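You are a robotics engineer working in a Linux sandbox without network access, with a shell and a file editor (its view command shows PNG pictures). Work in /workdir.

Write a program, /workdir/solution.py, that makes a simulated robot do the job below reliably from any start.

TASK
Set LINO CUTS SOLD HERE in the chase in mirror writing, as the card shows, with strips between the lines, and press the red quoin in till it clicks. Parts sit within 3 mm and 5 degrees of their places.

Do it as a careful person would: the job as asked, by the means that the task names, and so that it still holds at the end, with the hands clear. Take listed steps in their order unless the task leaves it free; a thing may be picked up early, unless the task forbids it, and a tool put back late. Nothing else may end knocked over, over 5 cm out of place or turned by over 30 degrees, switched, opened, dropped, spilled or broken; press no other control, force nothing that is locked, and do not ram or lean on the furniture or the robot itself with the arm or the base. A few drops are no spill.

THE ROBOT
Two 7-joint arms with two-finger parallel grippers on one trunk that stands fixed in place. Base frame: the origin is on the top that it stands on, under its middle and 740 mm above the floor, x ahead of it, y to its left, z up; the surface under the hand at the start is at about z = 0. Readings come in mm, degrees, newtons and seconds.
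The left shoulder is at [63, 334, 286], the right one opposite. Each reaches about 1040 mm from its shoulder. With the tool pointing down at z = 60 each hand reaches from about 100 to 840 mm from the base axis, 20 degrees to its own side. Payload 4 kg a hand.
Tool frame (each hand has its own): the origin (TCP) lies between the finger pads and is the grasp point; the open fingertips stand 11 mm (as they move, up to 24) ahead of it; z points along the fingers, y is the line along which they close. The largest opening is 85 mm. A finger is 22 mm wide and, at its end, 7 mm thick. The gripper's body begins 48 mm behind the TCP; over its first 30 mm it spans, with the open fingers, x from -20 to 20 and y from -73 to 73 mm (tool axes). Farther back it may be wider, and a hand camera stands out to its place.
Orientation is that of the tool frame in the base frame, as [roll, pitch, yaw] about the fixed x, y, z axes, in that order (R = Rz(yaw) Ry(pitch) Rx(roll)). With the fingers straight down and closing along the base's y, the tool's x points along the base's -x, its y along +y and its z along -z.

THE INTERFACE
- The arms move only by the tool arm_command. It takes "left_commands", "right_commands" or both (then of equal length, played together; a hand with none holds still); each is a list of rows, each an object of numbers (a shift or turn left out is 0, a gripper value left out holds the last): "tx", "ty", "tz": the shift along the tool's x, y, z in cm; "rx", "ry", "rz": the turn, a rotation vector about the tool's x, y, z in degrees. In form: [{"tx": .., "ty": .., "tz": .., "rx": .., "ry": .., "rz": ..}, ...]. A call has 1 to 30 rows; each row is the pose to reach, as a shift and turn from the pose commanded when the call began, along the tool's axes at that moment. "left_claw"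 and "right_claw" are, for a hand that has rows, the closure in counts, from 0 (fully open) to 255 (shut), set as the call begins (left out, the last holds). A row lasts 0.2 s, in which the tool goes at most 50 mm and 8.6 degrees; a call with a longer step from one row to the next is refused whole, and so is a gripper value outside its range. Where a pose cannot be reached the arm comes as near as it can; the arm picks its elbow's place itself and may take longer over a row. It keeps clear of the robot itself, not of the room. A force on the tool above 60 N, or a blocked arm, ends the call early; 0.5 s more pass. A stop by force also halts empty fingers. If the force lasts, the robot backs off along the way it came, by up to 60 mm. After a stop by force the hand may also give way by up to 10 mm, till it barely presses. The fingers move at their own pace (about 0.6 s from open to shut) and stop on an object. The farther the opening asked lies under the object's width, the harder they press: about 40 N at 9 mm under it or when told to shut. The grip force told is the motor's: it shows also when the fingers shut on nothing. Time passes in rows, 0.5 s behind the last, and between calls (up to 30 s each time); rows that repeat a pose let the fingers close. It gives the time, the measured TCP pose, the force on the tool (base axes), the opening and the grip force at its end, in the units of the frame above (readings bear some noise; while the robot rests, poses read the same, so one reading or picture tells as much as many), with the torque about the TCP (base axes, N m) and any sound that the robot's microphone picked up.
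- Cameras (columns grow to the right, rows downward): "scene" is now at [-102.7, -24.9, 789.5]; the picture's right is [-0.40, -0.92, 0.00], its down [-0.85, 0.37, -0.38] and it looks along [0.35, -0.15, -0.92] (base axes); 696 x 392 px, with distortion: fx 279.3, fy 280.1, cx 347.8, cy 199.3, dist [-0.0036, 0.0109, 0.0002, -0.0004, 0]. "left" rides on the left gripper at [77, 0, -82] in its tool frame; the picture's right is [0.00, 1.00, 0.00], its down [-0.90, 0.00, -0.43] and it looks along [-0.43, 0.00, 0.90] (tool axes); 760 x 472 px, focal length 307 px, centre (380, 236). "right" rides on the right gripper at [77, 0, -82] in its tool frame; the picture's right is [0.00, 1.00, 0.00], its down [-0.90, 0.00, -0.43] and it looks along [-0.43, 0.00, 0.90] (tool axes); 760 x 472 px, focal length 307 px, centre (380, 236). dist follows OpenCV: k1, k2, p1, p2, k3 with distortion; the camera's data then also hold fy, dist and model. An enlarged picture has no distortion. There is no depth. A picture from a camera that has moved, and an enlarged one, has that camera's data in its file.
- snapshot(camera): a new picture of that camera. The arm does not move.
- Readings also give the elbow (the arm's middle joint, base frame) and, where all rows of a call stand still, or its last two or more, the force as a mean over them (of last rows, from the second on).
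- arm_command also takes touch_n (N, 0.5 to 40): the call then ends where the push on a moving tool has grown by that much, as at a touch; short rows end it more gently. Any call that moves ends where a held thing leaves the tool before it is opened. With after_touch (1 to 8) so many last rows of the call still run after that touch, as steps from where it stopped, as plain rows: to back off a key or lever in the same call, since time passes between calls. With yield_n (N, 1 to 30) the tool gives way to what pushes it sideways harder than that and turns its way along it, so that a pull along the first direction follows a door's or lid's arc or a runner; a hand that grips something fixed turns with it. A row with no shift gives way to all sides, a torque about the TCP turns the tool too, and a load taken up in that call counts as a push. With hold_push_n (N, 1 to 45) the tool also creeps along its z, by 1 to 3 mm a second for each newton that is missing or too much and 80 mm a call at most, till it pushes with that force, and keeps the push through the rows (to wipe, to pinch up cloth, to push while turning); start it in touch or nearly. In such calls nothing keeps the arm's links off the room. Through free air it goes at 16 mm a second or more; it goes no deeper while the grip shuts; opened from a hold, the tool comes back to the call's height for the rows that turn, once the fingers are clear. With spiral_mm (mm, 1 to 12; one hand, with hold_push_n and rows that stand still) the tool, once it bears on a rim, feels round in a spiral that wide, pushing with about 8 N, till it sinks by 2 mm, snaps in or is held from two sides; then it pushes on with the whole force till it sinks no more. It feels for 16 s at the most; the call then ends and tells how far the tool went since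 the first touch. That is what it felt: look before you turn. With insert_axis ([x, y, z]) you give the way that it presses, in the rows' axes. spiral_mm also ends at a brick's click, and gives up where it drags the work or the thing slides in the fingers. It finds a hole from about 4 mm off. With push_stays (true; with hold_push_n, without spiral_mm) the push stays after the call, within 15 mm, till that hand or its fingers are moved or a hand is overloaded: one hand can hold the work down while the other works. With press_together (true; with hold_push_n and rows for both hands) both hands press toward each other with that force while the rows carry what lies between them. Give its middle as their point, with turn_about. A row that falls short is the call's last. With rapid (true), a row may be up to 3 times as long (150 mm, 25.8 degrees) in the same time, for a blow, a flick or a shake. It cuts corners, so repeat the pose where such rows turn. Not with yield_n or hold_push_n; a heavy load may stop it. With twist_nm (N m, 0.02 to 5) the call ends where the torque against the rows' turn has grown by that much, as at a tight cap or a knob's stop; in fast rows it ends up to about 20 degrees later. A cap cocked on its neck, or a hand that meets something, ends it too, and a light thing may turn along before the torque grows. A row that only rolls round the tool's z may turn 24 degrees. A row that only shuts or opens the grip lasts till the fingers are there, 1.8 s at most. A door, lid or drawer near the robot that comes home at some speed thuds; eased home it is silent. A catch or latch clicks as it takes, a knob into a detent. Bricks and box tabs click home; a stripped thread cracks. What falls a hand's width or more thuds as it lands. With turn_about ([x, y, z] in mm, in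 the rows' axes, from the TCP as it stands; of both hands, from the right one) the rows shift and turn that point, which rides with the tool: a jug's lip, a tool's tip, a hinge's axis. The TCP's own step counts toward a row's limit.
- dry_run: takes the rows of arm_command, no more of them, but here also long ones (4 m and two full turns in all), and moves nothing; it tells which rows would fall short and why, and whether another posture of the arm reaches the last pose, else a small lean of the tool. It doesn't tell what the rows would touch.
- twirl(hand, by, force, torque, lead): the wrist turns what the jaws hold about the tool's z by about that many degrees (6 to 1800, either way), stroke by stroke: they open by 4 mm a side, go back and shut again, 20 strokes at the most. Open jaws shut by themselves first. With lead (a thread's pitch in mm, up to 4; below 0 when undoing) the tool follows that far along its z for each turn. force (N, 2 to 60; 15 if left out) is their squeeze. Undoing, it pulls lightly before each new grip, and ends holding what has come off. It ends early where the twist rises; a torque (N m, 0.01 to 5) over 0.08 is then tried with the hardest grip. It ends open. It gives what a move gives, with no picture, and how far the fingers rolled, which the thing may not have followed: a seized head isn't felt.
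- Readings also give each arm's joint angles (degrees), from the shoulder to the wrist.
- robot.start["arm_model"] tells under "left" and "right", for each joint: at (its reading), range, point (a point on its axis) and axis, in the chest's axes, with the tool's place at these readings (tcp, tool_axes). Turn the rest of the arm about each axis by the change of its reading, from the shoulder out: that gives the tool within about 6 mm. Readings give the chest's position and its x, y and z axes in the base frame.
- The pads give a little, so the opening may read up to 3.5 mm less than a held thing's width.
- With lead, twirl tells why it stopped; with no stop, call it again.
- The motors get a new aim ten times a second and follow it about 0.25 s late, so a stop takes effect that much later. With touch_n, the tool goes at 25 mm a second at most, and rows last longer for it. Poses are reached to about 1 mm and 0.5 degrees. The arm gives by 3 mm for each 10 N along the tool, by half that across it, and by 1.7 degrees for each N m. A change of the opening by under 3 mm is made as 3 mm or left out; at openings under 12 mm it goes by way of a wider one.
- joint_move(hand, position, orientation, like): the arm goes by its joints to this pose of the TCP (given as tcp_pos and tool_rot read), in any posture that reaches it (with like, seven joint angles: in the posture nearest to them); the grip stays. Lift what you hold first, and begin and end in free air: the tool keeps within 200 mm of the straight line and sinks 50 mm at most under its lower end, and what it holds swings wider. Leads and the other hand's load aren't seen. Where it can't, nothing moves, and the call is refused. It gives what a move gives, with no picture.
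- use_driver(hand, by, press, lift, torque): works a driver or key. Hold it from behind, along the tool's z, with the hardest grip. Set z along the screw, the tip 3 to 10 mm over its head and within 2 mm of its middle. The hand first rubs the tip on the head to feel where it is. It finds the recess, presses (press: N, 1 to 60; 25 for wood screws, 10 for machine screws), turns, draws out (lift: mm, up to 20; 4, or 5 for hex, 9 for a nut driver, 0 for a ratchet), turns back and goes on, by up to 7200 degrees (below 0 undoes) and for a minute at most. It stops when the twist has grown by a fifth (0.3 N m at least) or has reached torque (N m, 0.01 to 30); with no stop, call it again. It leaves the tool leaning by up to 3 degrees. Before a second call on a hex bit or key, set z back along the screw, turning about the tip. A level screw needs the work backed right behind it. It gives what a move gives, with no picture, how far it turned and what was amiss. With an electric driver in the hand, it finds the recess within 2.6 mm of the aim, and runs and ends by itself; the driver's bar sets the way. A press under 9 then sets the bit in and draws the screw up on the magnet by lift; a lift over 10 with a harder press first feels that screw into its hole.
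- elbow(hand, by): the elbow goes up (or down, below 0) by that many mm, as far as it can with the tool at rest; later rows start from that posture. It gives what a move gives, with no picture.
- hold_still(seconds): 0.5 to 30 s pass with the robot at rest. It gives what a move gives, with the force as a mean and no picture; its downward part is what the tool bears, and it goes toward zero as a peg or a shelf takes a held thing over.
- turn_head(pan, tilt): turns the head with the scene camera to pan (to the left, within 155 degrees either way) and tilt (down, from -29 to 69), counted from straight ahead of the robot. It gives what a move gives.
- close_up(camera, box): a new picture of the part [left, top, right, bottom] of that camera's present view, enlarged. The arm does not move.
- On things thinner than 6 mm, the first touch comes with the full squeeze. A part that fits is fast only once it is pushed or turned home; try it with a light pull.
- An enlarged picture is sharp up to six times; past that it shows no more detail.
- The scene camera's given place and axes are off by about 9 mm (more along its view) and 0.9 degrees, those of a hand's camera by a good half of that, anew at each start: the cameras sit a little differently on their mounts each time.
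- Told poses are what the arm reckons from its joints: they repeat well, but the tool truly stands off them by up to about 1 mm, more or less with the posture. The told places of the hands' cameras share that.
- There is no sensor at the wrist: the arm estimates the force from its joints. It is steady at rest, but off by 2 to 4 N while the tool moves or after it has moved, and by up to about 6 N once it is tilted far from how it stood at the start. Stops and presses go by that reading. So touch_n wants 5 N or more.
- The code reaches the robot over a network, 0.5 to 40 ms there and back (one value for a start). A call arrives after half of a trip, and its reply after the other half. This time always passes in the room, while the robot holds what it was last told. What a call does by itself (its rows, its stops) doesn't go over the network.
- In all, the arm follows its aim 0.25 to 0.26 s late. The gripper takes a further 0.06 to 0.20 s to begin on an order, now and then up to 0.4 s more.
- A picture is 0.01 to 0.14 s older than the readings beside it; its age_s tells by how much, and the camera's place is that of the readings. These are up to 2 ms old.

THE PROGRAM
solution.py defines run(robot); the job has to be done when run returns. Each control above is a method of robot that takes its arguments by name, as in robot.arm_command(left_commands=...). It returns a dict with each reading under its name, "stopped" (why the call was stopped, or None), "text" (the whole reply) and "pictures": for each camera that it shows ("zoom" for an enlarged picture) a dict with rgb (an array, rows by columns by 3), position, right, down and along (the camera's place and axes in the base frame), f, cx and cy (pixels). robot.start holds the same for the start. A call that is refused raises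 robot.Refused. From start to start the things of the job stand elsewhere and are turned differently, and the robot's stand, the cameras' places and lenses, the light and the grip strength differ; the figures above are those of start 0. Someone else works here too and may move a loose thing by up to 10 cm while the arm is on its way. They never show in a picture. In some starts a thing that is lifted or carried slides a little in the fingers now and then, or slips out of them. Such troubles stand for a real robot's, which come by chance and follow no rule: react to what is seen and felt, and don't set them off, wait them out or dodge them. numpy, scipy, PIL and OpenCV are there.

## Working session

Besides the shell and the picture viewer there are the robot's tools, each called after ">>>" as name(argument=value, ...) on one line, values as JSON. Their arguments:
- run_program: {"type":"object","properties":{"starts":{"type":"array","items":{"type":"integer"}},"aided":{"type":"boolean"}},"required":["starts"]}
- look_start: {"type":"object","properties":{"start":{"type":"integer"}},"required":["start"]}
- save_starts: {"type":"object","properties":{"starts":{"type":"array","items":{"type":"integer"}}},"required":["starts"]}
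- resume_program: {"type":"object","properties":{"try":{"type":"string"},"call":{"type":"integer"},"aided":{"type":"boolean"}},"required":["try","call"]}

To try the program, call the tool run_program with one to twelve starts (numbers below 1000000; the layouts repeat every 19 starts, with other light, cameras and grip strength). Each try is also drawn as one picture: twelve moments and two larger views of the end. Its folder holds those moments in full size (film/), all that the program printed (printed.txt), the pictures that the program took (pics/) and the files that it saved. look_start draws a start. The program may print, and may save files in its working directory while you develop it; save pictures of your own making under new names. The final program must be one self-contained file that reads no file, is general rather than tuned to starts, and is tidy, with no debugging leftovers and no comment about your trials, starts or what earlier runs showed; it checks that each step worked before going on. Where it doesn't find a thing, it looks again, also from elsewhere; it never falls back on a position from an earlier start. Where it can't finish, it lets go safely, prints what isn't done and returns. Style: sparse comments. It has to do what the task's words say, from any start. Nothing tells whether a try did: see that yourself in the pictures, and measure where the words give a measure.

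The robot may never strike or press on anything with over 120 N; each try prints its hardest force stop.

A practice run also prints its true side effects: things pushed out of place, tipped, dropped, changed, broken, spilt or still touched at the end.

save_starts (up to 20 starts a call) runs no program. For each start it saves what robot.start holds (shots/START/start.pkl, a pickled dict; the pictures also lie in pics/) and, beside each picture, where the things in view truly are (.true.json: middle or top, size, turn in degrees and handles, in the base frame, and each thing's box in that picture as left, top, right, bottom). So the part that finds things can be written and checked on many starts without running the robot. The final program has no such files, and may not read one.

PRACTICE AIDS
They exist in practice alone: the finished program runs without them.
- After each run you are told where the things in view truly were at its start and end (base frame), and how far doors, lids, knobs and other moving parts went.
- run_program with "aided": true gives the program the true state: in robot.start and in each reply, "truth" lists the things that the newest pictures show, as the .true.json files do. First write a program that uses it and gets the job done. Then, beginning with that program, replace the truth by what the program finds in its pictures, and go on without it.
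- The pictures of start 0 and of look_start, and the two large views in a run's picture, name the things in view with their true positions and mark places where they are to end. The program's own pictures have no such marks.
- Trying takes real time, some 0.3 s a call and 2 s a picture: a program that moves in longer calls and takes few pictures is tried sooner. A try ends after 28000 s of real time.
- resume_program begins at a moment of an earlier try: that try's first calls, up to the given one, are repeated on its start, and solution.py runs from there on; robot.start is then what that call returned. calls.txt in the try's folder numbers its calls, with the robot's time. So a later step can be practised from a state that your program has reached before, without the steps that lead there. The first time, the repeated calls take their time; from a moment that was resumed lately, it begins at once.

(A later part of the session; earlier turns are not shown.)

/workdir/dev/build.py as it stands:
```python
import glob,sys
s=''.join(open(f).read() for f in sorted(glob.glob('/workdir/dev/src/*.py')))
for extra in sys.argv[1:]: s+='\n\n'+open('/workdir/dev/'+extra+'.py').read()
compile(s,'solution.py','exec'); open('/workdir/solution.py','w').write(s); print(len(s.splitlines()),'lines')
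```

>>> run_program(starts=[8,7])

```text
start 8: the program ran to its end; ended at 429 s after 209 calls; force stops 0; side effects: none; picture: runs/031_start8/film.png
truly, at the start (base frame, mm): type chase middle [300.0, -138.0, 9.0], turned -88.0 degrees; letter i block middle [545.0, -381.0, 12.0], turned 59.0 degrees; letter n block middle [159.0, 141.0, 12.0], turned 72.0 degrees; letter o block middle [499.0, -328.0, 12.0], turned -75.0 degrees; spacing strip middle [414.0, 2.0, 6.0], turned -94.0 degrees; letter c block middle [140.0, 41.0, 12.0], turned 157.0 degrees; letter u block middle [357.0, -13.0, 12.0], turned 77.0 degrees; letter t block middle [189.0, -435.0, 12.0], turned 53.0 degrees; letter s block middle [334.0, 277.0, 12.0], turned -144.0 degrees; spacing strip middle [409.0, 138.0, 6.0], turned -80.0 degrees; letter s block middle [200.0, -254.0, 12.0], turned 92.0 degrees; letter o block middle [75.0, -232.0, 12.0], turned 12.0 degrees; letter l block middle [443.0, -297.0, 12.0], turned 91.0 degrees; letter d block middle [368.0, -371.0, 12.0], turned 24.0 degrees; spacing strip middle [260.0, -358.0, 6.0], turned -76.0 degrees; letter h block middle [313.0, -253.0, 12.0], turned 137.0 degrees
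truly, at the end (base frame, mm): type chase middle [300.0, -138.0, 9.0], turned -88.0 degrees; letter l block middle [136.0, -424.0, 12.0], turned -159.0 degrees; letter i block middle [545.0, -381.0, 12.0], turned 59.0 degrees; letter n block middle [159.0, 141.0, 12.0], turned 72.0 degrees; letter o block middle [499.0, -328.0, 12.0], turned -75.0 degrees; spacing strip middle [414.0, 2.0, 6.0], turned -94.0 degrees; letter c block middle [140.0, 41.0, 12.0], turned 157.0 degrees; letter u block middle [357.0, -13.0, 12.0], turned 77.0 degrees; letter t block middle [189.0, -435.0, 12.0], turned 53.0 degrees; letter s block middle [334.0, 277.0, 12.0], turned -144.0 degrees; spacing strip middle [409.0, 138.0, 6.0], turned -80.0 degrees; letter s block middle [200.0, -254.0, 12.0], turned 92.0 degrees; letter o block middle [75.0, -232.0, 12.0], turned 12.0 degrees; letter l block middle [443.0, -297.0, 12.0], turned 91.0 degrees; letter d block middle [368.0, -371.0, 12.0], turned 24.0 degrees; spacing strip middle [260.0, -358.0, 6.0], turned -76.0 degrees
end quoin at [ 412. -502.   11.] -68 90
  gap 12.0 12
  put [217. 230.  11.] 60 90
endroll quoin at [219. 230.  11.] 60 90
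  gap 12.0 12
  put [242.  -4.  11.] 120 90
heightroll quoin at [244.  -4.  11.] 120 90
  gap 30.0 30
  put [246. 233.  11.] 30 90
knobroll quoin at [246. 232.  11.] 30 90
  gap 44.1 44
  put [250.   0.   6.] -150 0
look quoin at [250.   0.   6.] -150 0
  seen True [249.   0.   6.] -150 0
Done: the lines are set and the quoin has clicked in.
calls 209, 323 s

start 7: the program ran to its end; ended at 390 s after 196 calls; force stops 0; side effects: none; picture: runs/031_start7/film.png
truly, at the start (base frame, mm): type chase middle [253.0, 98.0, 9.0], turned -78.0 degrees; letter l block middle [238.0, -163.0, 12.0], turned -136.0 degrees; letter i block middle [424.0, -273.0, 12.0], turned 108.0 degrees; letter n block middle [324.0, 426.0, 12.0], turned 88.0 degrees; letter o block middle [180.0, -72.0, 12.0], turned -166.0 degrees; spacing strip middle [433.0, 179.0, 6.0], turned -99.0 degrees; letter c block middle [459.0, 272.0, 12.0], turned -162.0 degrees; letter u block middle [169.0, 296.0, 12.0], turned -116.0 degrees; letter t block middle [380.0, -166.0, 12.0], turned 132.0 degrees; letter s block middle [285.0, 247.0, 12.0], turned -130.0 degrees; spacing strip middle [382.0, 413.0, 6.0], turned -71.0 degrees; letter s block middle [225.0, 342.0, 12.0], turned -12.0 degrees; letter o block middle [53.0, -167.0, 12.0], turned 123.0 degrees; letter l block middle [351.0, 260.0, 12.0], turned -104.0 degrees; letter d block middle [116.0, -101.0, 12.0], turned -128.0 degrees; spacing strip middle [428.0, 0.0, 6.0], turned -92.0 degrees
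truly, at the end (base frame, mm): type chase middle [253.0, 98.0, 9.0], turned -78.0 degrees; letter l block middle [238.0, -163.0, 12.0], turned -136.0 degrees; letter i block middle [424.0, -273.0, 12.0], turned 108.0 degrees; letter n block middle [324.0, 426.0, 12.0], turned 88.0 degrees; letter o block middle [180.0, -72.0, 12.0], turned -166.0 degrees; spacing strip middle [433.0, 179.0, 6.0], turned -99.0 degrees; letter c block middle [459.0, 272.0, 12.0], turned -162.0 degrees; letter u block middle [169.0, 296.0, 12.0], turned -116.0 degrees; letter t block middle [380.0, -166.0, 12.0], turned 132.0 degrees; letter s block middle [285.0, 247.0, 12.0], turned -130.0 degrees; spacing strip middle [382.0, 413.0, 6.0], turned -71.0 degrees; letter s block middle [225.0, 342.0, 12.0], turned -12.0 degrees; letter o block middle [53.0, -167.0, 12.0], turned 123.0 degrees; letter l block middle [351.0, 260.0, 12.0], turned -104.0 degrees; letter d block middle [116.0, -101.0, 12.0], turned -128.0 degrees; spacing strip middle [428.0, 0.0, 6.0], turned -92.0 degrees
end quoin at [ 351. -320.   10.] -8 101
  gap 12.0 12
  put [ 433. -430.   11.] -120 90
endroll quoin at [ 433. -429.   11.] -120 90
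  gap 12.0 12
  put [ 330. -292.   11.] -30 90
heightroll quoin at [ 330. -292.   11.] -30 90
  gap 30.0 30
  put [508. 404.  11.] -60 90
knobroll quoin at [508. 405.  11.] -60 90
  gap 43.9 44
  put [ 300. -250.    6.] -150 0
look quoin at [ 300. -250.    6.] -150 0
  seen True [ 302. -249.    6.] -150 0
Done: the lines are set and the quoin has clicked in.
calls 196, 295 s
```

```bash
cd /workdir && cat dev/mockall.sh && timeout 560 bash dev/mockall.sh $(seq 0 18) 2>&1 | cut -c1-200 | tail -25
```

```text
export OMP_NUM_THREADS=1 OPENBLAS_NUM_THREADS=1
cd /workdir; a=""; b=""; i=0
for x in "$@"; do if [ $((i%2)) = 0 ]; then a="$a $x"; else b="$b $x"; fi; i=$((i+1)); done
python3 dev/mock.py $a > /tmp/a.txt 2>&1 &
python3 dev/mock.py $b > /tmp/b.txt 2>&1; wait
cat /tmp/a.txt /tmp/b.txt | sed -e 's/park\[ *135. *-\?610. *400. *-\?15.\]//g' -e 's/\[-\?0. -\?0. -\?0.\]//g' | cut -c1-600 | sort -n
0   park[164. 716. 380. -15.] park[ 164. -716.  380.   15.] cal5 cal5 lL/10 lL lI/10 lI rN/10 rN lO ls rC rU lT rS rs rS rO rO rL/20 rL rD rs - lE lR lE rq | len 12869 high 0 top 100 rows 3024 calls 3
1  [ 0. 30.  0.] park[164. 716. 380. -15.] park[ 164. -716.  380.   15.] cal5 cal5 rL rI lN lO ls rC/22 rC lU rT/10 rT rS rs rS/10 rS rO rL rD ls lH lE - - lq/30 lq | len 9094 high 0 top 94 rows 2794 
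2 [  0. -30. -30.] [ 0. 30.  0.] park[799. 200. 470.  80.] park[ 164. -716.  380.   15.] cal5 rL/20 rL rI rN rO rs rC rU rT rS rs rs rS rO/50 rO rL/20 rL rD rs/10 rs - rE rR - - | len 9072 high 0 top 
3   park[164. 716. 380. -15.] park[ 164. -716.  380.   15.] cal5 cal5 - - rN rO/20 lO ls lC lU rT lS ls lS/20 lS rO/10 lO - rD ls lH/10 lH lE lR - rq survey lq/45 lq | len 9508 high 20 top 209 rows 28
4   park[164. 716. 380. -15.] park[ 164. -716.  380.   15.] cal5 cal5 rL lI lN rO ls lC/10 lC lU rT rS ls rS/10 lS rO lO rL/10 lL lD ls/10 ls - lE lR - rq lq | len 12251 high 0 top 136 rows 3185 calls
5   park[164. 716. 380. -15.] park[ 164. -716.  380.   15.] cal5 cal5 rL - rN rO rs rC/10 rC lU - lS ls lS rO lO rL/10 lL - rs ls rH/10 lH rE lE lR - rq lq | len 10340 high 12 top 168 rows 3017 calls 
6  [ -0. -60.   0.] park[164. 716. 380. -15.] park[ 164. -716.  380.   15.] cal5 cal5 rL rI lN lO ls lC/10 lC lU rT lS rs rS/10 rS rO lL lD ls rH rE - - rq | len 10567 high 0 top 92 rows 2679 calls 29
7   park[164. 716. 380. -15.] park[ 164. -716.  380.   15.] cal5 cal5 rL rI lN lO rs lC rU/10 rU rT rS rs rS lO/30 rO lL rD/10 rD ls - rE - - lq/30 lq | len 11798 high 0 top 112 rows 2911 calls 339 cp
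8   park[164. 716. 380. -15.] park[ 164. -716.  380.   15.] cal5 cal5 lL/10 lL rO/14 rI/14 rI rN/10 rN rO ls lC lU rT/20 rT rS ls lS lO/40 lO - rD ls lH lE lR - lq/45 lq | len 12098 high 3 top 155 row
9 [ 30. -30.   0.] [-30.   0.   0.] park[784. 136. 470.  75.] park[ 164. -716.  380.   15.] cal5 rL rI/20 rI rN rO rs rC rC rU rT/20 rT rS rs rS/10 rS rO/60 rO rL rD rs - rE - - rq/22 rq | len 11562 h
10  [-30.  60.   0.] park[164. 716. 380. -15.] park[ 164. -716.  380.   15.] cal5 cal5 rL rI lN lN lO ls lC rU lT/10 lT lS rs rS lO/20 rO rL/20 rL rD ls - - - - lq/30 lq | len 10309 high 6 top 166 row
11   park[164. 716. 380. -15.] park[ 164. -716.  380.   15.] cal5 cal5 rL rI rN rO rs rC rU lT/10 lT lS ls rS/10 lS rO/20 lO lL lD rs - rE - - lq/45 lq | len 9532 high 0 top 120 rows 2667 calls 309 cp
12 [ -0. -30.   0.] [ 0. 30.  0.] park[927. 177. 470.  80.] park[ 164. -716.  380.   15.] cal5 rL rI/20 rI rN rO rs rC rU rT rS rs rS rO/30 rO rL/50 rL rD rs rH rE rR - - | len 10347 high 0 top 89 row
13   park[333. 231. 400.  70.] park[ 164. -716.  380.   15.] cal5 cal5 rL rI lN rO rs lC/10 rC rU rT rS rs lS rO lL rD ls - rE lR - rq | len 9241 high 0 top 118 rows 2447 calls 336 cpu 19
14  [ 0. 30.  0.] park[164. 716. 380. -15.] park[ 164. -716.  380.   15.] cal5 cal5 lL lI lN rO rs rC lU lT rT rS rs lS lO lL/10 rL lD/10 rD rs - rE - - rq/6 | len 9568 high 0 top 97 rows 2764 calls 2
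15   park[164. 716. 380. -15.] park[ 164. -716.  380.   15.] cal5 cal5 rL lI lN rO rs lC/10 lC lU lT rS rs rS lO/10 lO - lD ls lH rE/10 lE lR - lq/45 lq | len 11475 high 28 top 301 rows 2750 calls 332
16  [-0. 90. -0.] park[164. 716. 380. -15.] park[ 164. -716.  380.   15.] cal5 cal5 rL lI rN rO rs lC lU lT lS ls - lO/10 rO rL rD rs rH rE lR - rq/30 rq | len 10941 high 0 top 91 rows 2690 calls 304 
17 [  0. -30.   0.] [ 0. 30.  0.] park[937. 253. 470.  85.] park[ 164. -716.  380.   15.] cal5 rL rI/20 rI rN rO rs rC rU rT/40 rT rS rs rS rO rL/20 rL rD/10 rD rs rH rE rR - rL/30 rq/31 rq | len 1178
18   park[423. 161. 380.  65.] park[ 164. -716.  380.   15.] cal5 cal5 lL rI lN/20 lN rO rs lC/20 lC rU rT rS/20 rS rs lS/30 lS rO rL/10 rL rD rs lH lE - lE rq/45 lq | len 10533 high 23 top 278 rows 3
```

```bash
cd /workdir && grep -ci "lost\|trouble\|error\|not done\|Trying" /tmp/a.txt /tmp/b.txt; cp -r dev/src dev/src_032 && python3 dev/build.py debug
```

```text
/tmp/a.txt:0
/tmp/b.txt:0
2020 lines
```

>>> run_program(starts=[141,145,0,160,163,166,169,172,175,178,181,184])

```text
start 141: the program ran to its end; ended at 2315 s after 1264 calls; force stops 0; side effects: none; picture: runs/032_start141/film.png
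truly, at the start (base frame, mm): type chase middle [300.0, -138.0, 9.0], turned -88.0 degrees; letter i block middle [545.0, -381.0, 12.0], turned 59.0 degrees; letter n block middle [159.0, 141.0, 12.0], turned 72.0 degrees; letter o block middle [499.0, -328.0, 12.0], turned -75.0 degrees; spacing strip middle [414.0, 2.0, 6.0], turned -94.0 degrees; letter c block middle [140.0, 41.0, 12.0], turned 157.0 degrees; letter u block middle [357.0, -13.0, 12.0], turned 77.0 degrees; letter t block middle [189.0, -435.0, 12.0], turned 53.0 degrees; letter s block middle [334.0, 277.0, 12.0], turned -144.0 degrees; spacing strip middle [409.0, 138.0, 6.0], turned -80.0 degrees; letter s block middle [200.0, -254.0, 12.0], turned 92.0 degrees; letter o block middle [75.0, -232.0, 12.0], turned 12.0 degrees; letter l block middle [443.0, -297.0, 12.0], turned 92.0 degrees; letter d block middle [368.0, -371.0, 12.0], turned 24.0 degrees; spacing strip middle [261.0, -358.0, 6.0], turned -76.0 degrees; letter h block middle [313.0, -252.0, 12.0], turned 137.0 degrees
truly, at the end (base frame, mm): type chase middle [300.0, -138.0, 9.0], turned -88.0 degrees; letter l block middle [366.0, -174.0, 18.0], turned -88.0 degrees; letter i block middle [365.0, -154.0, 18.0], turned 92.0 degrees; letter n block middle [364.0, -130.0, 18.0], turned 92.0 degrees; letter o block middle [364.0, -100.0, 18.0], turned 92.0 degrees; spacing strip middle [342.0, -137.0, 12.0], turned 92.0 degrees; letter c block middle [320.0, -175.0, 18.0], turned -88.0 degrees; letter u block middle [319.0, -149.0, 18.0], turned -88.0 degrees; letter t block middle [318.0, -122.0, 18.0], turned -88.0 degrees; letter s block middle [274.0, -178.0, 18.0], turned -88.0 degrees; spacing strip middle [296.0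, -138.0, 12.0], turned 92.0 degrees; letter s block middle [318.0, -99.0, 18.0], turned 92.0 degrees; letter o block middle [273.0, -153.0, 18.0], turned -88.0 degrees; letter l block middle [272.0, -127.0, 18.0], turned -88.0 degrees; letter d block middle [272.0, -102.0, 18.0], turned -88.0 degrees; spacing strip middle [250.0, -140.0, 12.0], turned -88.0 degrees
Trying again: the L slipped out of the fingers.
Trying again: the T slipped out of the fingers.
Trying again: the L slipped out of the fingers.
Trying again: the E slipped out of the fingers.
Done: the lines are set and the quoin has clicked in.
calls 1264, 2374 s

start 145: the program ran to its end; ended at 1104 s after 651 calls; force stops 0; side effects: none; picture: runs/032_start145/film.png
truly, at the start (base frame, mm): type chase middle [501.0, 19.0, 9.0], turned 0.0 degrees; letter l block middle [891.0, 102.0, 12.0], turned 2.0 degrees; letter i block middle [668.0, 120.0, 12.0], turned 86.0 degrees; letter n block middle [432.0, -225.0, 12.0], turned 87.0 degrees; letter o block middle [871.0, -107.0, 12.0], turned -73.0 degrees; spacing strip middle [349.0, 42.0, 6.0], turned -173.0 degrees; letter c block middle [182.0, -88.0, 12.0], turned -91.0 degrees; letter u block middle [245.0, 56.0, 12.0], turned 95.0 degrees; letter t block middle [730.0, -84.0, 12.0], turned 14.0 degrees; letter s block middle [455.0, -146.0, 12.0], turned -13.0 degrees; spacing strip middle [215.0, -25.0, 6.0], turned -33.0 degrees; letter s block middle [190.0, 56.0, 12.0], turned 135.0 degrees; letter o block middle [614.0, -127.0, 12.0], turned -174.0 degrees; letter l block middle [292.0, -15.0, 12.0], turned 164.0 degrees; letter d block middle [600.0, -43.0, 12.0], turned -100.0 degrees; spacing strip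 middle [664.0, 51.0, 6.0], turned 12.0 degrees
truly, at the end (base frame, mm): type chase middle [501.0, 19.0, 9.0], turned 0.0 degrees; letter l block middle [489.0, -9.0, 18.0], turned 0.0 degrees; letter i block middle [519.0, 83.0, 18.0], turned 0.0 degrees; letter n block middle [495.0, 83.0, 18.0], turned 0.0 degrees; letter o block middle [515.0, -9.0, 18.0], turned -180.0 degrees; spacing strip middle [501.0, 60.0, 12.0], turned -180.0 degrees; letter c block middle [539.0, 38.0, 18.0], turned 0.0 degrees; letter u block middle [512.0, 37.0, 18.0], turned 0.0 degrees; letter t block middle [486.0, 37.0, 18.0], turned 0.0 degrees; letter s block middle [540.0, -8.0, 18.0], turned -180.0 degrees; spacing strip middle [501.0, 14.0, 12.0], turned -180.0 degrees; letter s block middle [462.0, 37.0, 18.0], turned -180.0 degrees; letter o block middle [465.0, 83.0, 18.0], turned -180.0 degrees; letter l block middle [539.0, 84.0, 18.0], turned 0.0 degrees; letter d block middle [464.0, -9.0, 18.0], turned 0.0 degrees; spacing strip middle [501.0, -32.0, 12.0], turned 0.0 degrees
Trying again: the chase is not where it was.
Done: the lines are set and the quoin has clicked in.
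calls 651, 1291 s

start 0: the program ran to its end; ended at 1033 s after 556 calls; force stops 0; side effects: none; picture: runs/032_start0/film.png
truly, at the start (base frame, mm): type chase middle [247.0, -77.0, 9.0], turned -95.0 degrees; letter l block middle [176.0, -346.0, 12.0], turned -63.0 degrees; letter i block middle [137.0, -196.0, 12.0], turned 11.0 degrees; letter n block middle [124.0, 182.0, 12.0], turned -32.0 degrees; letter o block middle [290.0, -315.0, 12.0], turned -100.0 degrees; spacing strip middle [322.0, 67.0, 6.0], turned 34.0 degrees; letter c block middle [187.0, 132.0, 12.0], turned -141.0 degrees; letter u block middle [247.0, 195.0, 12.0], turned 163.0 degrees; letter t block middle [353.0, -313.0, 12.0], turned -9.0 degrees; letter s block middle [300.0, 253.0, 12.0], turned -160.0 degrees; spacing strip middle [381.0, 151.0, 6.0], turned -170.0 degrees; letter s block middle [178.0, 75.0, 12.0], turned -136.0 degrees; letter o block middle [488.0, -319.0, 12.0], turned 8.0 degrees; letter l block middle [243.0, -437.0, 12.0], turned 101.0 degrees; letter d block middle [314.0, -370.0, 12.0], turned -176.0 degrees; spacing strip middle [391.0, -228.0, 6.0], turned -62.0 degrees
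truly, at the end (base frame, mm): type chase middle [247.0, -77.0, 9.0], turned -95.0 degrees; letter l block middle [308.0, -121.0, 18.0], turned -95.0 degrees; letter i block middle [309.0, -101.0, 18.0], turned -95.0 degrees; letter n block middle [311.0, -77.0, 18.0], turned 85.0 degrees; letter o block middle [314.0, -47.0, 18.0], turned 85.0 degrees; spacing strip middle [242.0, -77.0, 12.0], turned -95.0 degrees; letter c block middle [262.0, -116.0, 18.0], turned -95.0 degrees; letter u block middle [264.0, -90.0, 18.0], turned -95.0 degrees; letter t block middle [266.0, -63.0, 18.0], turned -95.0 degrees; letter s block middle [216.0, -114.0, 18.0], turned 85.0 degrees; spacing strip middle [196.0, -73.0, 12.0], turned 85.0 degrees; letter s block middle [268.0, -40.0, 18.0], turned 85.0 degrees; letter o block middle [218.0, -89.0, 18.0], turned -95.0 degrees; letter l block middle [220.0, -63.0, 18.0], turned -95.0 degrees; letter d block middle [222.0, -38.0, 18.0], turned -95.0 degrees; spacing strip middle [288.0, -81.0, 12.0], turned -95.0 degrees
Done: the lines are set and the quoin has clicked in.
calls 556, 1279 s

start 160: the program ran to its end; ended at 1407 s after 755 calls; force stops 0; side effects: none; picture: runs/032_start160/film.png
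truly, at the start (base frame, mm): type chase middle [300.0, -138.0, 9.0], turned -88.0 degrees; letter i block middle [545.0, -381.0, 12.0], turned 59.0 degrees; letter n block middle [159.0, 141.0, 12.0], turned 72.0 degrees; letter o block middle [499.0, -328.0, 12.0], turned -75.0 degrees; spacing strip middle [414.0, 2.0, 6.0], turned -94.0 degrees; letter c block middle [140.0, 41.0, 12.0], turned 157.0 degrees; letter u block middle [357.0, -13.0, 12.0], turned 77.0 degrees; letter s block middle [334.0, 277.0, 12.0], turned -144.0 degrees; spacing strip middle [409.0, 138.0, 6.0], turned -80.0 degrees; letter s block middle [200.0, -254.0, 12.0], turned 92.0 degrees; letter o block middle [75.0, -232.0, 12.0], turned 12.0 degrees; letter l block middle [443.0, -297.0, 12.0], turned 91.0 degrees; letter d block middle [368.0, -371.0, 12.0], turned 24.0 degrees; spacing strip middle [260.0, -358.0, 6.0], turned -76.0 degrees; letter h block middle [313.0, -253.0, 12.0], turned 137.0 degrees; letter e block middle [256.0, -472.0, 12.0], turned -85.0 degrees
truly, at the end (base frame, mm): type chase middle [300.0, -138.0, 9.0], turned -88.0 degrees; letter l block middle [272.0, -127.0, 18.0], turned -88.0 degrees; letter i block middle [365.0, -154.0, 18.0], turned -88.0 degrees; letter n block middle [364.0, -130.0, 18.0], turned -88.0 degrees; letter o block middle [364.0, -100.0, 18.0], turned 92.0 degrees; spacing strip middle [342.0, -137.0, 12.0], turned 92.0 degrees; letter c block middle [320.0, -175.0, 18.0], turned -88.0 degrees; letter u block middle [319.0, -149.0, 18.0], turned -88.0 degrees; letter t block middle [318.0, -122.0, 18.0], turned -88.0 degrees; letter s block middle [318.0, -99.0, 18.0], turned 92.0 degrees; spacing strip middle [296.0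, -138.0, 12.0], turned 92.0 degrees; letter s block middle [274.0, -178.0, 18.0], turned 92.0 degrees; letter o block middle [273.0, -153.0, 18.0], turned -88.0 degrees; letter l block middle [366.0, -174.0, 18.0], turned -88.0 degrees; letter d block middle [272.0, -102.0, 18.0], turned -88.0 degrees; spacing strip middle [250.0, -140.0, 12.0], turned -88.0 degrees
Trying again: the strip does not sit well in the fingers.
Trying again: the strip slipped out of the fingers.
Trying again: the quoin slipped out of the fingers.
Done: the lines are set and the quoin has clicked in.
calls 755, 1571 s

start 163: the program ran to its end; ended at 1232 s after 690 calls; force stops 0; side effects: none; picture: runs/032_start163/film.png
truly, at the start (base frame, mm): type chase middle [316.0, -100.0, 9.0], turned -90.0 degrees; letter l block middle [155.0, 5.0, 12.0], turned -91.0 degrees; letter i block middle [305.0, -450.0, 12.0], turned 156.0 degrees; letter n block middle [445.0, 11.0, 12.0], turned 97.0 degrees; letter o block middle [353.0, -299.0, 12.0], turned 44.0 degrees; spacing strip middle [359.0, 52.0, 6.0], turned -55.0 degrees; letter c block middle [262.0, 93.0, 12.0], turned -98.0 degrees; letter u block middle [383.0, 146.0, 12.0], turned 178.0 degrees; letter t block middle [162.0, -271.0, 12.0], turned -123.0 degrees; letter s block middle [463.0, 165.0, 12.0], turned -89.0 degrees; spacing strip middle [276.0, 210.0, 6.0], turned -178.0 degrees; letter s block middle [139.0, 259.0, 12.0], turned -93.0 degrees; letter o block middle [212.0, -472.0, 12.0], turned -69.0 degrees; letter l block middle [434.0, -201.0, 12.0], turned -39.0 degrees; letter d block middle [201.0, -219.0, 12.0], turned -84.0 degrees; spacing strip middle [289.0, -250.0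, 6.0], turned -92.0 degrees
truly, at the end (base frame, mm): type chase middle [316.0, -100.0, 9.0], turned -90.0 degrees; letter l block middle [289.0, -89.0, 18.0], turned -90.0 degrees; letter i block middle [381.0, -119.0, 18.0], turned -90.0 degrees; letter n block middle [381.0, -95.0, 18.0], turned -90.0 degrees; letter o block middle [381.0, -65.0, 18.0], turned -90.0 degrees; spacing strip middle [358.0, -101.0, 12.0], turned 90.0 degrees; letter c block middle [335.0, -138.0, 18.0], turned -90.0 degrees; letter u block middle [335.0, -112.0, 18.0], turned -90.0 degrees; letter t block middle [335.0, -85.0, 18.0], turned -90.0 degrees; letter s block middle [335.0, -61.0, 18.0], turned 90.0 degrees; spacing strip middle [266.0, -101.0, 12.0], turned 90.0 degrees; letter s block middle [289.0, -140.0, 18.0], turned -90.0 degrees; letter o block middle [289.0, -115.0, 18.0], turned 90.0 degrees; letter l block middle [381.0, -139.0, 18.0], turned -90.0 degrees; letter d block middle [289.0, -64.0, 18.0], turned -90.0 degrees; spacing strip middle [312.0, -101.0, 12.0], turned -90.0 degrees
Trying again: the N slipped out of the fingers.
Trying again: the O slipped out of the fingers.
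Trying again: the S slipped out of the fingers.
Trying again: the quoin slipped out of the fingers.
Done: the lines are set and the quoin has clicked in.
calls 690, 1393 s

start 166: the program ran to its end; ended at 1141 s after 590 calls; force stops 0; side effects: none; picture: runs/032_start166/film.png
truly, at the start (base frame, mm): type chase middle [266.0, 150.0, 9.0], turned -90.0 degrees; letter l block middle [180.0, -117.0, 12.0], turned 114.0 degrees; letter i block middle [235.0, -120.0, 12.0], turned 131.0 degrees; letter n block middle [317.0, 390.0, 12.0], turned 147.0 degrees; letter o block middle [256.0, -242.0, 12.0], turned 110.0 degrees; spacing strip middle [324.0, 280.0, 6.0], turned -124.0 degrees; letter c block middle [200.0, -8.0, 12.0], turned 73.0 degrees; letter u block middle [281.0, 551.0, 12.0], turned 129.0 degrees; letter t block middle [398.0, -146.0, 12.0], turned 96.0 degrees; letter s block middle [419.0, 318.0, 12.0], turned 125.0 degrees; spacing strip middle [322.0, 467.0, 6.0], turned 145.0 degrees; letter s block middle [239.0, 262.0, 12.0], turned 155.0 degrees; letter o block middle [228.0, 40.0, 12.0], turned -82.0 degrees; letter l block middle [114.0, -24.0, 12.0], turned -99.0 degrees; letter d block middle [154.0, -181.0, 12.0], turned 83.0 degrees; spacing strip middle [278.0, -36.0, 6.0], turned -98.0 degrees
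truly, at the end (base frame, mm): type chase middle [266.0, 150.0, 9.0], turned -90.0 degrees; letter l block middle [331.0, 111.0, 18.0], turned -90.0 degrees; letter i block middle [331.0, 131.0, 18.0], turned -90.0 degrees; letter n block middle [331.0, 155.0, 18.0], turned -90.0 degrees; letter o block middle [239.0, 135.0, 18.0], turned -90.0 degrees; spacing strip middle [308.0, 150.0, 12.0], turned -90.0 degrees; letter c block middle [285.0, 112.0, 18.0], turned -90.0 degrees; letter u block middle [285.0, 138.0, 18.0], turned -90.0 degrees; letter t block middle [285.0, 165.0, 18.0], turned -90.0 degrees; letter s block middle [239.0, 110.0, 18.0], turned -90.0 degrees; spacing strip middle [216.0, 150.0, 12.0], turned -90.0 degrees; letter s block middle [285.0, 189.0, 18.0], turned -90.0 degrees; letter o block middle [331.0, 186.0, 18.0], turned -90.0 degrees; letter l block middle [239.0, 161.0, 18.0], turned -90.0 degrees; letter d block middle [239.0, 187.0, 18.0], turned -90.0 degrees; spacing strip middle [262.0, 150.0, 12.0], turned 90.0 degrees
Done: the lines are set and the quoin has clicked in.
calls 590, 1293 s

start 169: the program ran to its end; ended at 1074 s after 619 calls; force stops 0; side effects: none; picture: runs/032_start169/film.png
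truly, at the start (base frame, mm): type chase middle [500.0, 16.0, 9.0], turned 0.0 degrees; letter l block middle [734.0, 116.0, 12.0], turned 24.0 degrees; letter i block middle [816.0, -103.0, 12.0], turned 167.0 degrees; letter n block middle [237.0, 188.0, 12.0], turned -61.0 degrees; letter o block middle [628.0, -135.0, 12.0], turned -157.0 degrees; spacing strip middle [363.0, 97.0, 6.0], turned 10.0 degrees; letter c block middle [322.0, -243.0, 12.0], turned 109.0 degrees; letter u block middle [156.0, -78.0, 12.0], turned -80.0 degrees; letter t block middle [933.0, -63.0, 12.0], turned 95.0 degrees; letter s block middle [252.0, 111.0, 12.0], turned 151.0 degrees; spacing strip middle [246.0, -26.0, 6.0], turned -69.0 degrees; letter s block middle [507.0, -204.0, 12.0], turned 21.0 degrees; letter o block middle [681.0, -36.0, 12.0], turned -80.0 degrees; letter l block middle [344.0, -160.0, 12.0], turned 47.0 degrees; letter d block middle [747.0, -63.0, 12.0], turned -102.0 degrees; spacing strip middle [630.0, 59.0, 6.0], turned -31.0 degrees
truly, at the end (base frame, mm): type chase middle [500.0, 16.0, 9.0], turned 0.0 degrees; letter l block middle [489.0, -11.0, 18.0], turned 0.0 degrees; letter i block middle [519.0, 81.0, 18.0], turned 0.0 degrees; letter n block middle [495.0, 81.0, 18.0], turned -180.0 degrees; letter o block middle [465.0, 81.0, 18.0], turned -180.0 degrees; spacing strip middle [501.0, 58.0, 12.0], turned 0.0 degrees; letter c block middle [538.0, 35.0, 18.0], turned 0.0 degrees; letter u block middle [512.0, 35.0, 18.0], turned 0.0 degrees; letter t block middle [485.0, 35.0, 18.0], turned 0.0 degrees; letter s block middle [540.0, -11.0, 18.0], turned 0.0 degrees; spacing strip middle [500.0, 12.0, 12.0], turned -180.0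 degrees; letter s block middle [462.0, 35.0, 18.0], turned 0.0 degrees; letter o block middle [515.0, -11.0, 18.0], turned -180.0 degrees; letter l block middle [539.0, 81.0, 18.0], turned 0.0 degrees; letter d block middle [464.0, -11.0, 18.0], turned 0.0 degrees; spacing strip middle [501.0, -34.0, 12.0], turned -180.0 degrees
Trying again: the fingers did not close squarely on the N.
Done: the lines are set and the quoin has clicked in.
calls 619, 1228 s

start 172: the program ran to its end; ended at 1025 s after 567 calls; force stops 0; side effects: none; picture: runs/032_start172/film.png
truly, at the start (base frame, mm): type chase middle [323.0, 96.0, 9.0], turned 91.0 degrees; letter l block middle [227.0, 324.0, 12.0], turned 35.0 degrees; letter i block middle [433.0, -51.0, 12.0], turned -5.0 degrees; letter n block middle [425.0, 336.0, 12.0], turned 13.0 degrees; letter o block middle [212.0, -244.0, 12.0], turned 71.0 degrees; spacing strip middle [347.0, 273.0, 6.0], turned -112.0 degrees; letter c block middle [65.0, 203.0, 12.0], turned 103.0 degrees; letter u block middle [425.0, 419.0, 12.0], turned 140.0 degrees; letter t block middle [160.0, 128.0, 12.0], turned -85.0 degrees; letter s block middle [148.0, 226.0, 12.0], turned 73.0 degrees; spacing strip middle [354.0, 432.0, 6.0], turned -75.0 degrees; letter s block middle [197.0, -3.0, 12.0], turned -165.0 degrees; letter o block middle [145.0, -20.0, 12.0], turned -158.0 degrees; letter l block middle [458.0, -120.0, 12.0], turned -24.0 degrees; letter d block middle [435.0, -210.0, 12.0], turned -37.0 degrees; spacing strip middle [335.0, -63.0, 6.0], turned -100.0 degrees
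truly, at the end (base frame, mm): type chase middle [323.0, 96.0, 9.0], turned 91.0 degrees; letter l block middle [258.0, 133.0, 18.0], turned 91.0 degrees; letter i block middle [258.0, 113.0, 18.0], turned -89.0 degrees; letter n block middle [258.0, 89.0, 18.0], turned 91.0 degrees; letter o block middle [259.0, 58.0, 18.0], turned 91.0 degrees; spacing strip middle [327.0, 96.0, 12.0], turned -89.0 degrees; letter c block middle [304.0, 133.0, 18.0], turned 91.0 degrees; letter u block middle [304.0, 107.0, 18.0], turned 91.0 degrees; letter t block middle [305.0, 80.0, 18.0], turned 91.0 degrees; letter s block middle [350.0, 136.0, 18.0], turned 91.0 degrees; spacing strip middle [373.0, 97.0, 12.0], turned -89.0 degrees; letter s block middle [305.0, 57.0, 18.0], turned 91.0 degrees; letter o block middle [350.0, 111.0, 18.0], turned -89.0 degrees; letter l block middle [350.0, 85.0, 18.0], turned 91.0 degrees; letter d block middle [351.0, 59.0, 18.0], turned 91.0 degrees; spacing strip middle [281.0, 96.0, 12.0], turned -89.0 degrees
Done: the lines are set and the quoin has clicked in.
calls 567, 1186 s

start 175: the program ran to its end; ended at 1147 s after 599 calls; force stops 0; side effects: none; picture: runs/032_start175/film.png
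truly, at the start (base frame, mm): type chase middle [281.0, -199.0, 9.0], turned -84.0 degrees; letter l block middle [275.0, -497.0, 12.0], turned -170.0 degrees; letter i block middle [236.0, -311.0, 12.0], turned -159.0 degrees; letter n block middle [195.0, -55.0, 12.0], turned 144.0 degrees; letter o block middle [412.0, -449.0, 12.0], turned -82.0 degrees; spacing strip middle [376.0, -40.0, 6.0], turned -101.0 degrees; letter c block middle [97.0, -7.0, 12.0], turned 1.0 degrees; letter u block middle [285.0, -82.0, 12.0], turned -117.0 degrees; letter t block middle [425.0, -314.0, 12.0], turned 56.0 degrees; letter s block middle [272.0, 120.0, 12.0], turned 13.0 degrees; spacing strip middle [351.0, 142.0, 6.0], turned -76.0 degrees; letter s block middle [150.0, 171.0, 12.0], turned 81.0 degrees; letter o block middle [380.0, -525.0, 12.0], turned 176.0 degrees; letter l block middle [265.0, -574.0, 12.0], turned 140.0 degrees; letter d block middle [288.0, -341.0, 12.0], turned -129.0 degrees; spacing strip middle [344.0, -344.0, 6.0], turned -81.0 degrees
truly, at the end (base frame, mm): type chase middle [281.0, -199.0, 9.0], turned -84.0 degrees; letter l block middle [252.0, -190.0, 18.0], turned -84.0 degrees; letter i block middle [347.0, -211.0, 18.0], turned -84.0 degrees; letter n block middle [344.0, -187.0, 18.0], turned -84.0 degrees; letter o block middle [342.0, -157.0, 18.0], turned 96.0 degrees; spacing strip middle [322.0, -195.0, 12.0], turned 96.0 degrees; letter c block middle [303.0, -235.0, 18.0], turned -84.0 degrees; letter u block middle [300.0, -209.0, 18.0], turned -84.0 degrees; letter t block middle [298.0, -182.0, 18.0], turned -84.0 degrees; letter s block middle [295.0, -158.0, 18.0], turned -84.0 degrees; spacing strip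 middle [276.0, -200.0, 12.0], turned 96.0 degrees; letter s block middle [257.0, -241.0, 18.0], turned 96.0 degrees; letter o block middle [255.0, -216.0, 18.0], turned 96.0 degrees; letter l block middle [349.0, -231.0, 18.0], turned -84.0 degrees; letter d block middle [250.0, -165.0, 18.0], turned -84.0 degrees; spacing strip middle [231.0, -204.0, 12.0], turned 96.0 degrees
Done: the lines are set and the quoin has clicked in.
calls 599, 1329 s

start 178: the program ran to its end; ended at 1064 s after 588 calls; force stops 0; side effects: none; picture: runs/032_start178/film.png
truly, at the start (base frame, mm): type chase middle [253.0, 98.0, 9.0], turned -78.0 degrees; letter l block middle [238.0, -163.0, 12.0], turned -136.0 degrees; letter i block middle [424.0, -273.0, 12.0], turned 108.0 degrees; letter n block middle [324.0, 426.0, 12.0], turned 88.0 degrees; letter o block middle [180.0, -72.0, 12.0], turned -166.0 degrees; spacing strip middle [433.0, 179.0, 6.0], turned -99.0 degrees; letter c block middle [459.0, 272.0, 12.0], turned -162.0 degrees; letter u block middle [169.0, 296.0, 12.0], turned -116.0 degrees; letter t block middle [380.0, -166.0, 12.0], turned 132.0 degrees; letter s block middle [285.0, 247.0, 12.0], turned -130.0 degrees; spacing strip middle [382.0, 413.0, 6.0], turned -71.0 degrees; letter s block middle [225.0, 342.0, 12.0], turned -12.0 degrees; letter o block middle [53.0, -167.0, 12.0], turned 123.0 degrees; letter l block middle [351.0, 260.0, 12.0], turned -104.0 degrees; letter d block middle [116.0, -101.0, 12.0], turned -128.0 degrees; spacing strip middle [428.0, 0.0, 6.0], turned -92.0 degrees
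truly, at the end (base frame, mm): type chase middle [253.0, 98.0, 9.0], turned -78.0 degrees; letter l block middle [223.0, 104.0, 18.0], turned -78.0 degrees; letter i block middle [320.0, 94.0, 18.0], turned -78.0 degrees; letter n block middle [315.0, 117.0, 18.0], turned -78.0 degrees; letter o block middle [308.0, 147.0, 18.0], turned 102.0 degrees; spacing strip middle [248.0, 97.0, 12.0], turned -78.0 degrees; letter c block middle [279.0, 65.0, 18.0], turned -78.0 degrees; letter u block middle [273.0, 91.0, 18.0], turned -78.0 degrees; letter t block middle [268.0, 117.0, 18.0], turned -78.0 degrees; letter s block middle [263.0, 140.0, 18.0], turned 102.0 degrees; spacing strip middle [203.0, 87.0, 12.0], turned 102.0 degrees; letter s block middle [234.0, 54.0, 18.0], turned -78.0 degrees; letter o block middle [229.0, 79.0, 18.0], turned 102.0 degrees; letter l block middle [324.0, 74.0, 18.0], turned -78.0 degrees; letter d block middle [218.0, 129.0, 18.0], turned -78.0 degrees; spacing strip middle [293.0, 107.0, 12.0], turned 102.0 degrees
Done: the lines are set and the quoin has clicked in.
calls 588, 1262 s

start 181: the program ran to its end; ended at 1295 s after 660 calls; force stops 0; side effects: none; picture: runs/032_start181/film.png
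truly, at the start (base frame, mm): type chase middle [325.0, 84.0, 9.0], turned -95.0 degrees; letter l block middle [395.0, -47.0, 12.0], turned 71.0 degrees; letter i block middle [417.0, -222.0, 12.0], turned 170.0 degrees; letter n block middle [594.0, 377.0, 12.0], turned -164.0 degrees; letter o block middle [88.0, -153.0, 12.0], turned -172.0 degrees; spacing strip middle [325.0, 223.0, 6.0], turned -44.0 degrees; letter c block middle [293.0, 440.0, 12.0], turned -94.0 degrees; letter u block middle [289.0, 345.0, 12.0], turned 116.0 degrees; letter t block middle [145.0, -213.0, 12.0], turned 97.0 degrees; letter s block middle [202.0, 366.0, 12.0], turned -1.0 degrees; spacing strip middle [421.0, 362.0, 6.0], turned -107.0 degrees; letter s block middle [374.0, 547.0, 12.0], turned 75.0 degrees; letter o block middle [296.0, -52.0, 12.0], turned 35.0 degrees; letter l block middle [101.0, 140.0, 12.0], turned 120.0 degrees; letter d block middle [365.0, -296.0, 12.0], turned 21.0 degrees; spacing strip middle [342.0, -107.0, 6.0], turned -178.0 degrees
truly, at the end (base frame, mm): type chase middle [325.0, 84.0, 9.0], turned -95.0 degrees; letter l block middle [386.0, 41.0, 18.0], turned -95.0 degrees; letter i block middle [388.0, 61.0, 18.0], turned -95.0 degrees; letter n block middle [390.0, 85.0, 18.0], turned 85.0 degrees; letter o block middle [296.0, 72.0, 18.0], turned -95.0 degrees; spacing strip middle [366.0, 80.0, 12.0], turned 85.0 degrees; letter c block middle [340.0, 45.0, 18.0], turned -95.0 degrees; letter u block middle [342.0, 71.0, 18.0], turned -95.0 degrees; letter t block middle [344.0, 98.0, 18.0], turned -95.0 degrees; letter s block middle [294.0, 47.0, 18.0], turned 85.0 degrees; spacing strip middle [274.0, 88.0, 12.0],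 turned 85.0 degrees; letter s block middle [346.0, 121.0, 18.0], turned 85.0 degrees; letter o block middle [392.0, 114.0, 18.0], turned 85.0 degrees; letter l block middle [298.0, 98.0, 18.0], turned -95.0 degrees; letter d block middle [300.0, 123.0, 18.0], turned -95.0 degrees; spacing strip middle [320.0, 84.0, 12.0], turned 85.0 degrees
Trying again: the N slipped out of the fingers.
Done: the lines are set and the quoin has clicked in.
calls 660, 1457 s

start 184: the program ran to its end; ended at 1514 s after 947 calls; force stops 0; side effects: none; picture: runs/032_start184/film.png
truly, at the start (base frame, mm): type chase middle [444.0, -205.0, 9.0], turned -42.0 degrees; letter l block middle [217.0, -173.0, 12.0], turned -28.0 degrees; letter i block middle [600.0, -241.0, 12.0], turned 96.0 degrees; letter n block middle [205.0, -44.0, 12.0], turned -153.0 degrees; letter o block middle [401.0, -525.0, 12.0], turned -80.0 degrees; spacing strip middle [291.0, -46.0, 6.0], turned -41.0 degrees; letter c block middle [197.0, -355.0, 12.0], turned 169.0 degrees; letter u block middle [293.0, 38.0, 12.0], turned -3.0 degrees; letter t block middle [466.0, -333.0, 12.0], turned -63.0 degrees; letter s block middle [362.0, -107.0, 12.0], turned 15.0 degrees; spacing strip middle [261.0, 109.0, 6.0], turned -169.0 degrees; letter s block middle [276.0, -353.0, 12.0], turned -32.0 degrees; letter o block middle [684.0, -566.0, 12.0], turned -132.0 degrees; letter l block middle [595.0, -592.0, 12.0], turned -78.0 degrees; letter d block middle [512.0, -517.0, 12.0], turned 50.0 degrees; spacing strip middle [583.0, -300.0, 6.0], turned -43.0 degrees
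truly, at the end (base frame, mm): type chase middle [444.0, -205.0, 9.0], turned -42.0 degrees; letter l block middle [417.0, -218.0, 18.0], turned -42.0 degrees; letter i block middle [500.0, -169.0, 18.0], turned -42.0 degrees; letter n block middle [482.0, -153.0, 18.0], turned 138.0 degrees; letter o block middle [460.0, -133.0, 18.0], turned 138.0 degrees; spacing strip middle [410.0, -243.0, 12.0], turned -42.0 degrees; letter c block middle [484.0, -216.0, 18.0], turned -42.0 degrees; letter u block middle [465.0, -199.0, 18.0], turned -42.0 degrees; letter t block middle [445.0, -181.0, 18.0], turned -42.0 degrees; letter s block middle [427.0, -166.0, 18.0], turned 138.0 degrees; spacing strip middle [441.0, -209.0, 12.0], turned 138.0 degrees; letter s block middle [455.0, -252.0, 18.0], turned -42.0 degrees; letter o block middle [436.0, -235.0, 18.0], turned 138.0 degrees; letter l block middle [515.0, -182.0, 18.0], turned -42.0 degrees; letter d block middle [398.0, -201.0, 18.0], turned -42.0 degrees; spacing strip middle [471.0, -174.0, 12.0], turned 138.0 degrees
Trying again: the N slipped out of the fingers.
Trying again: the C slipped out of the fingers.
Trying again: the E slipped out of the fingers.
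Trying again: the quoin slipped out of the fingers.
Done: the lines are set and the quoin has clicked in.
calls 947, 1664 s
```

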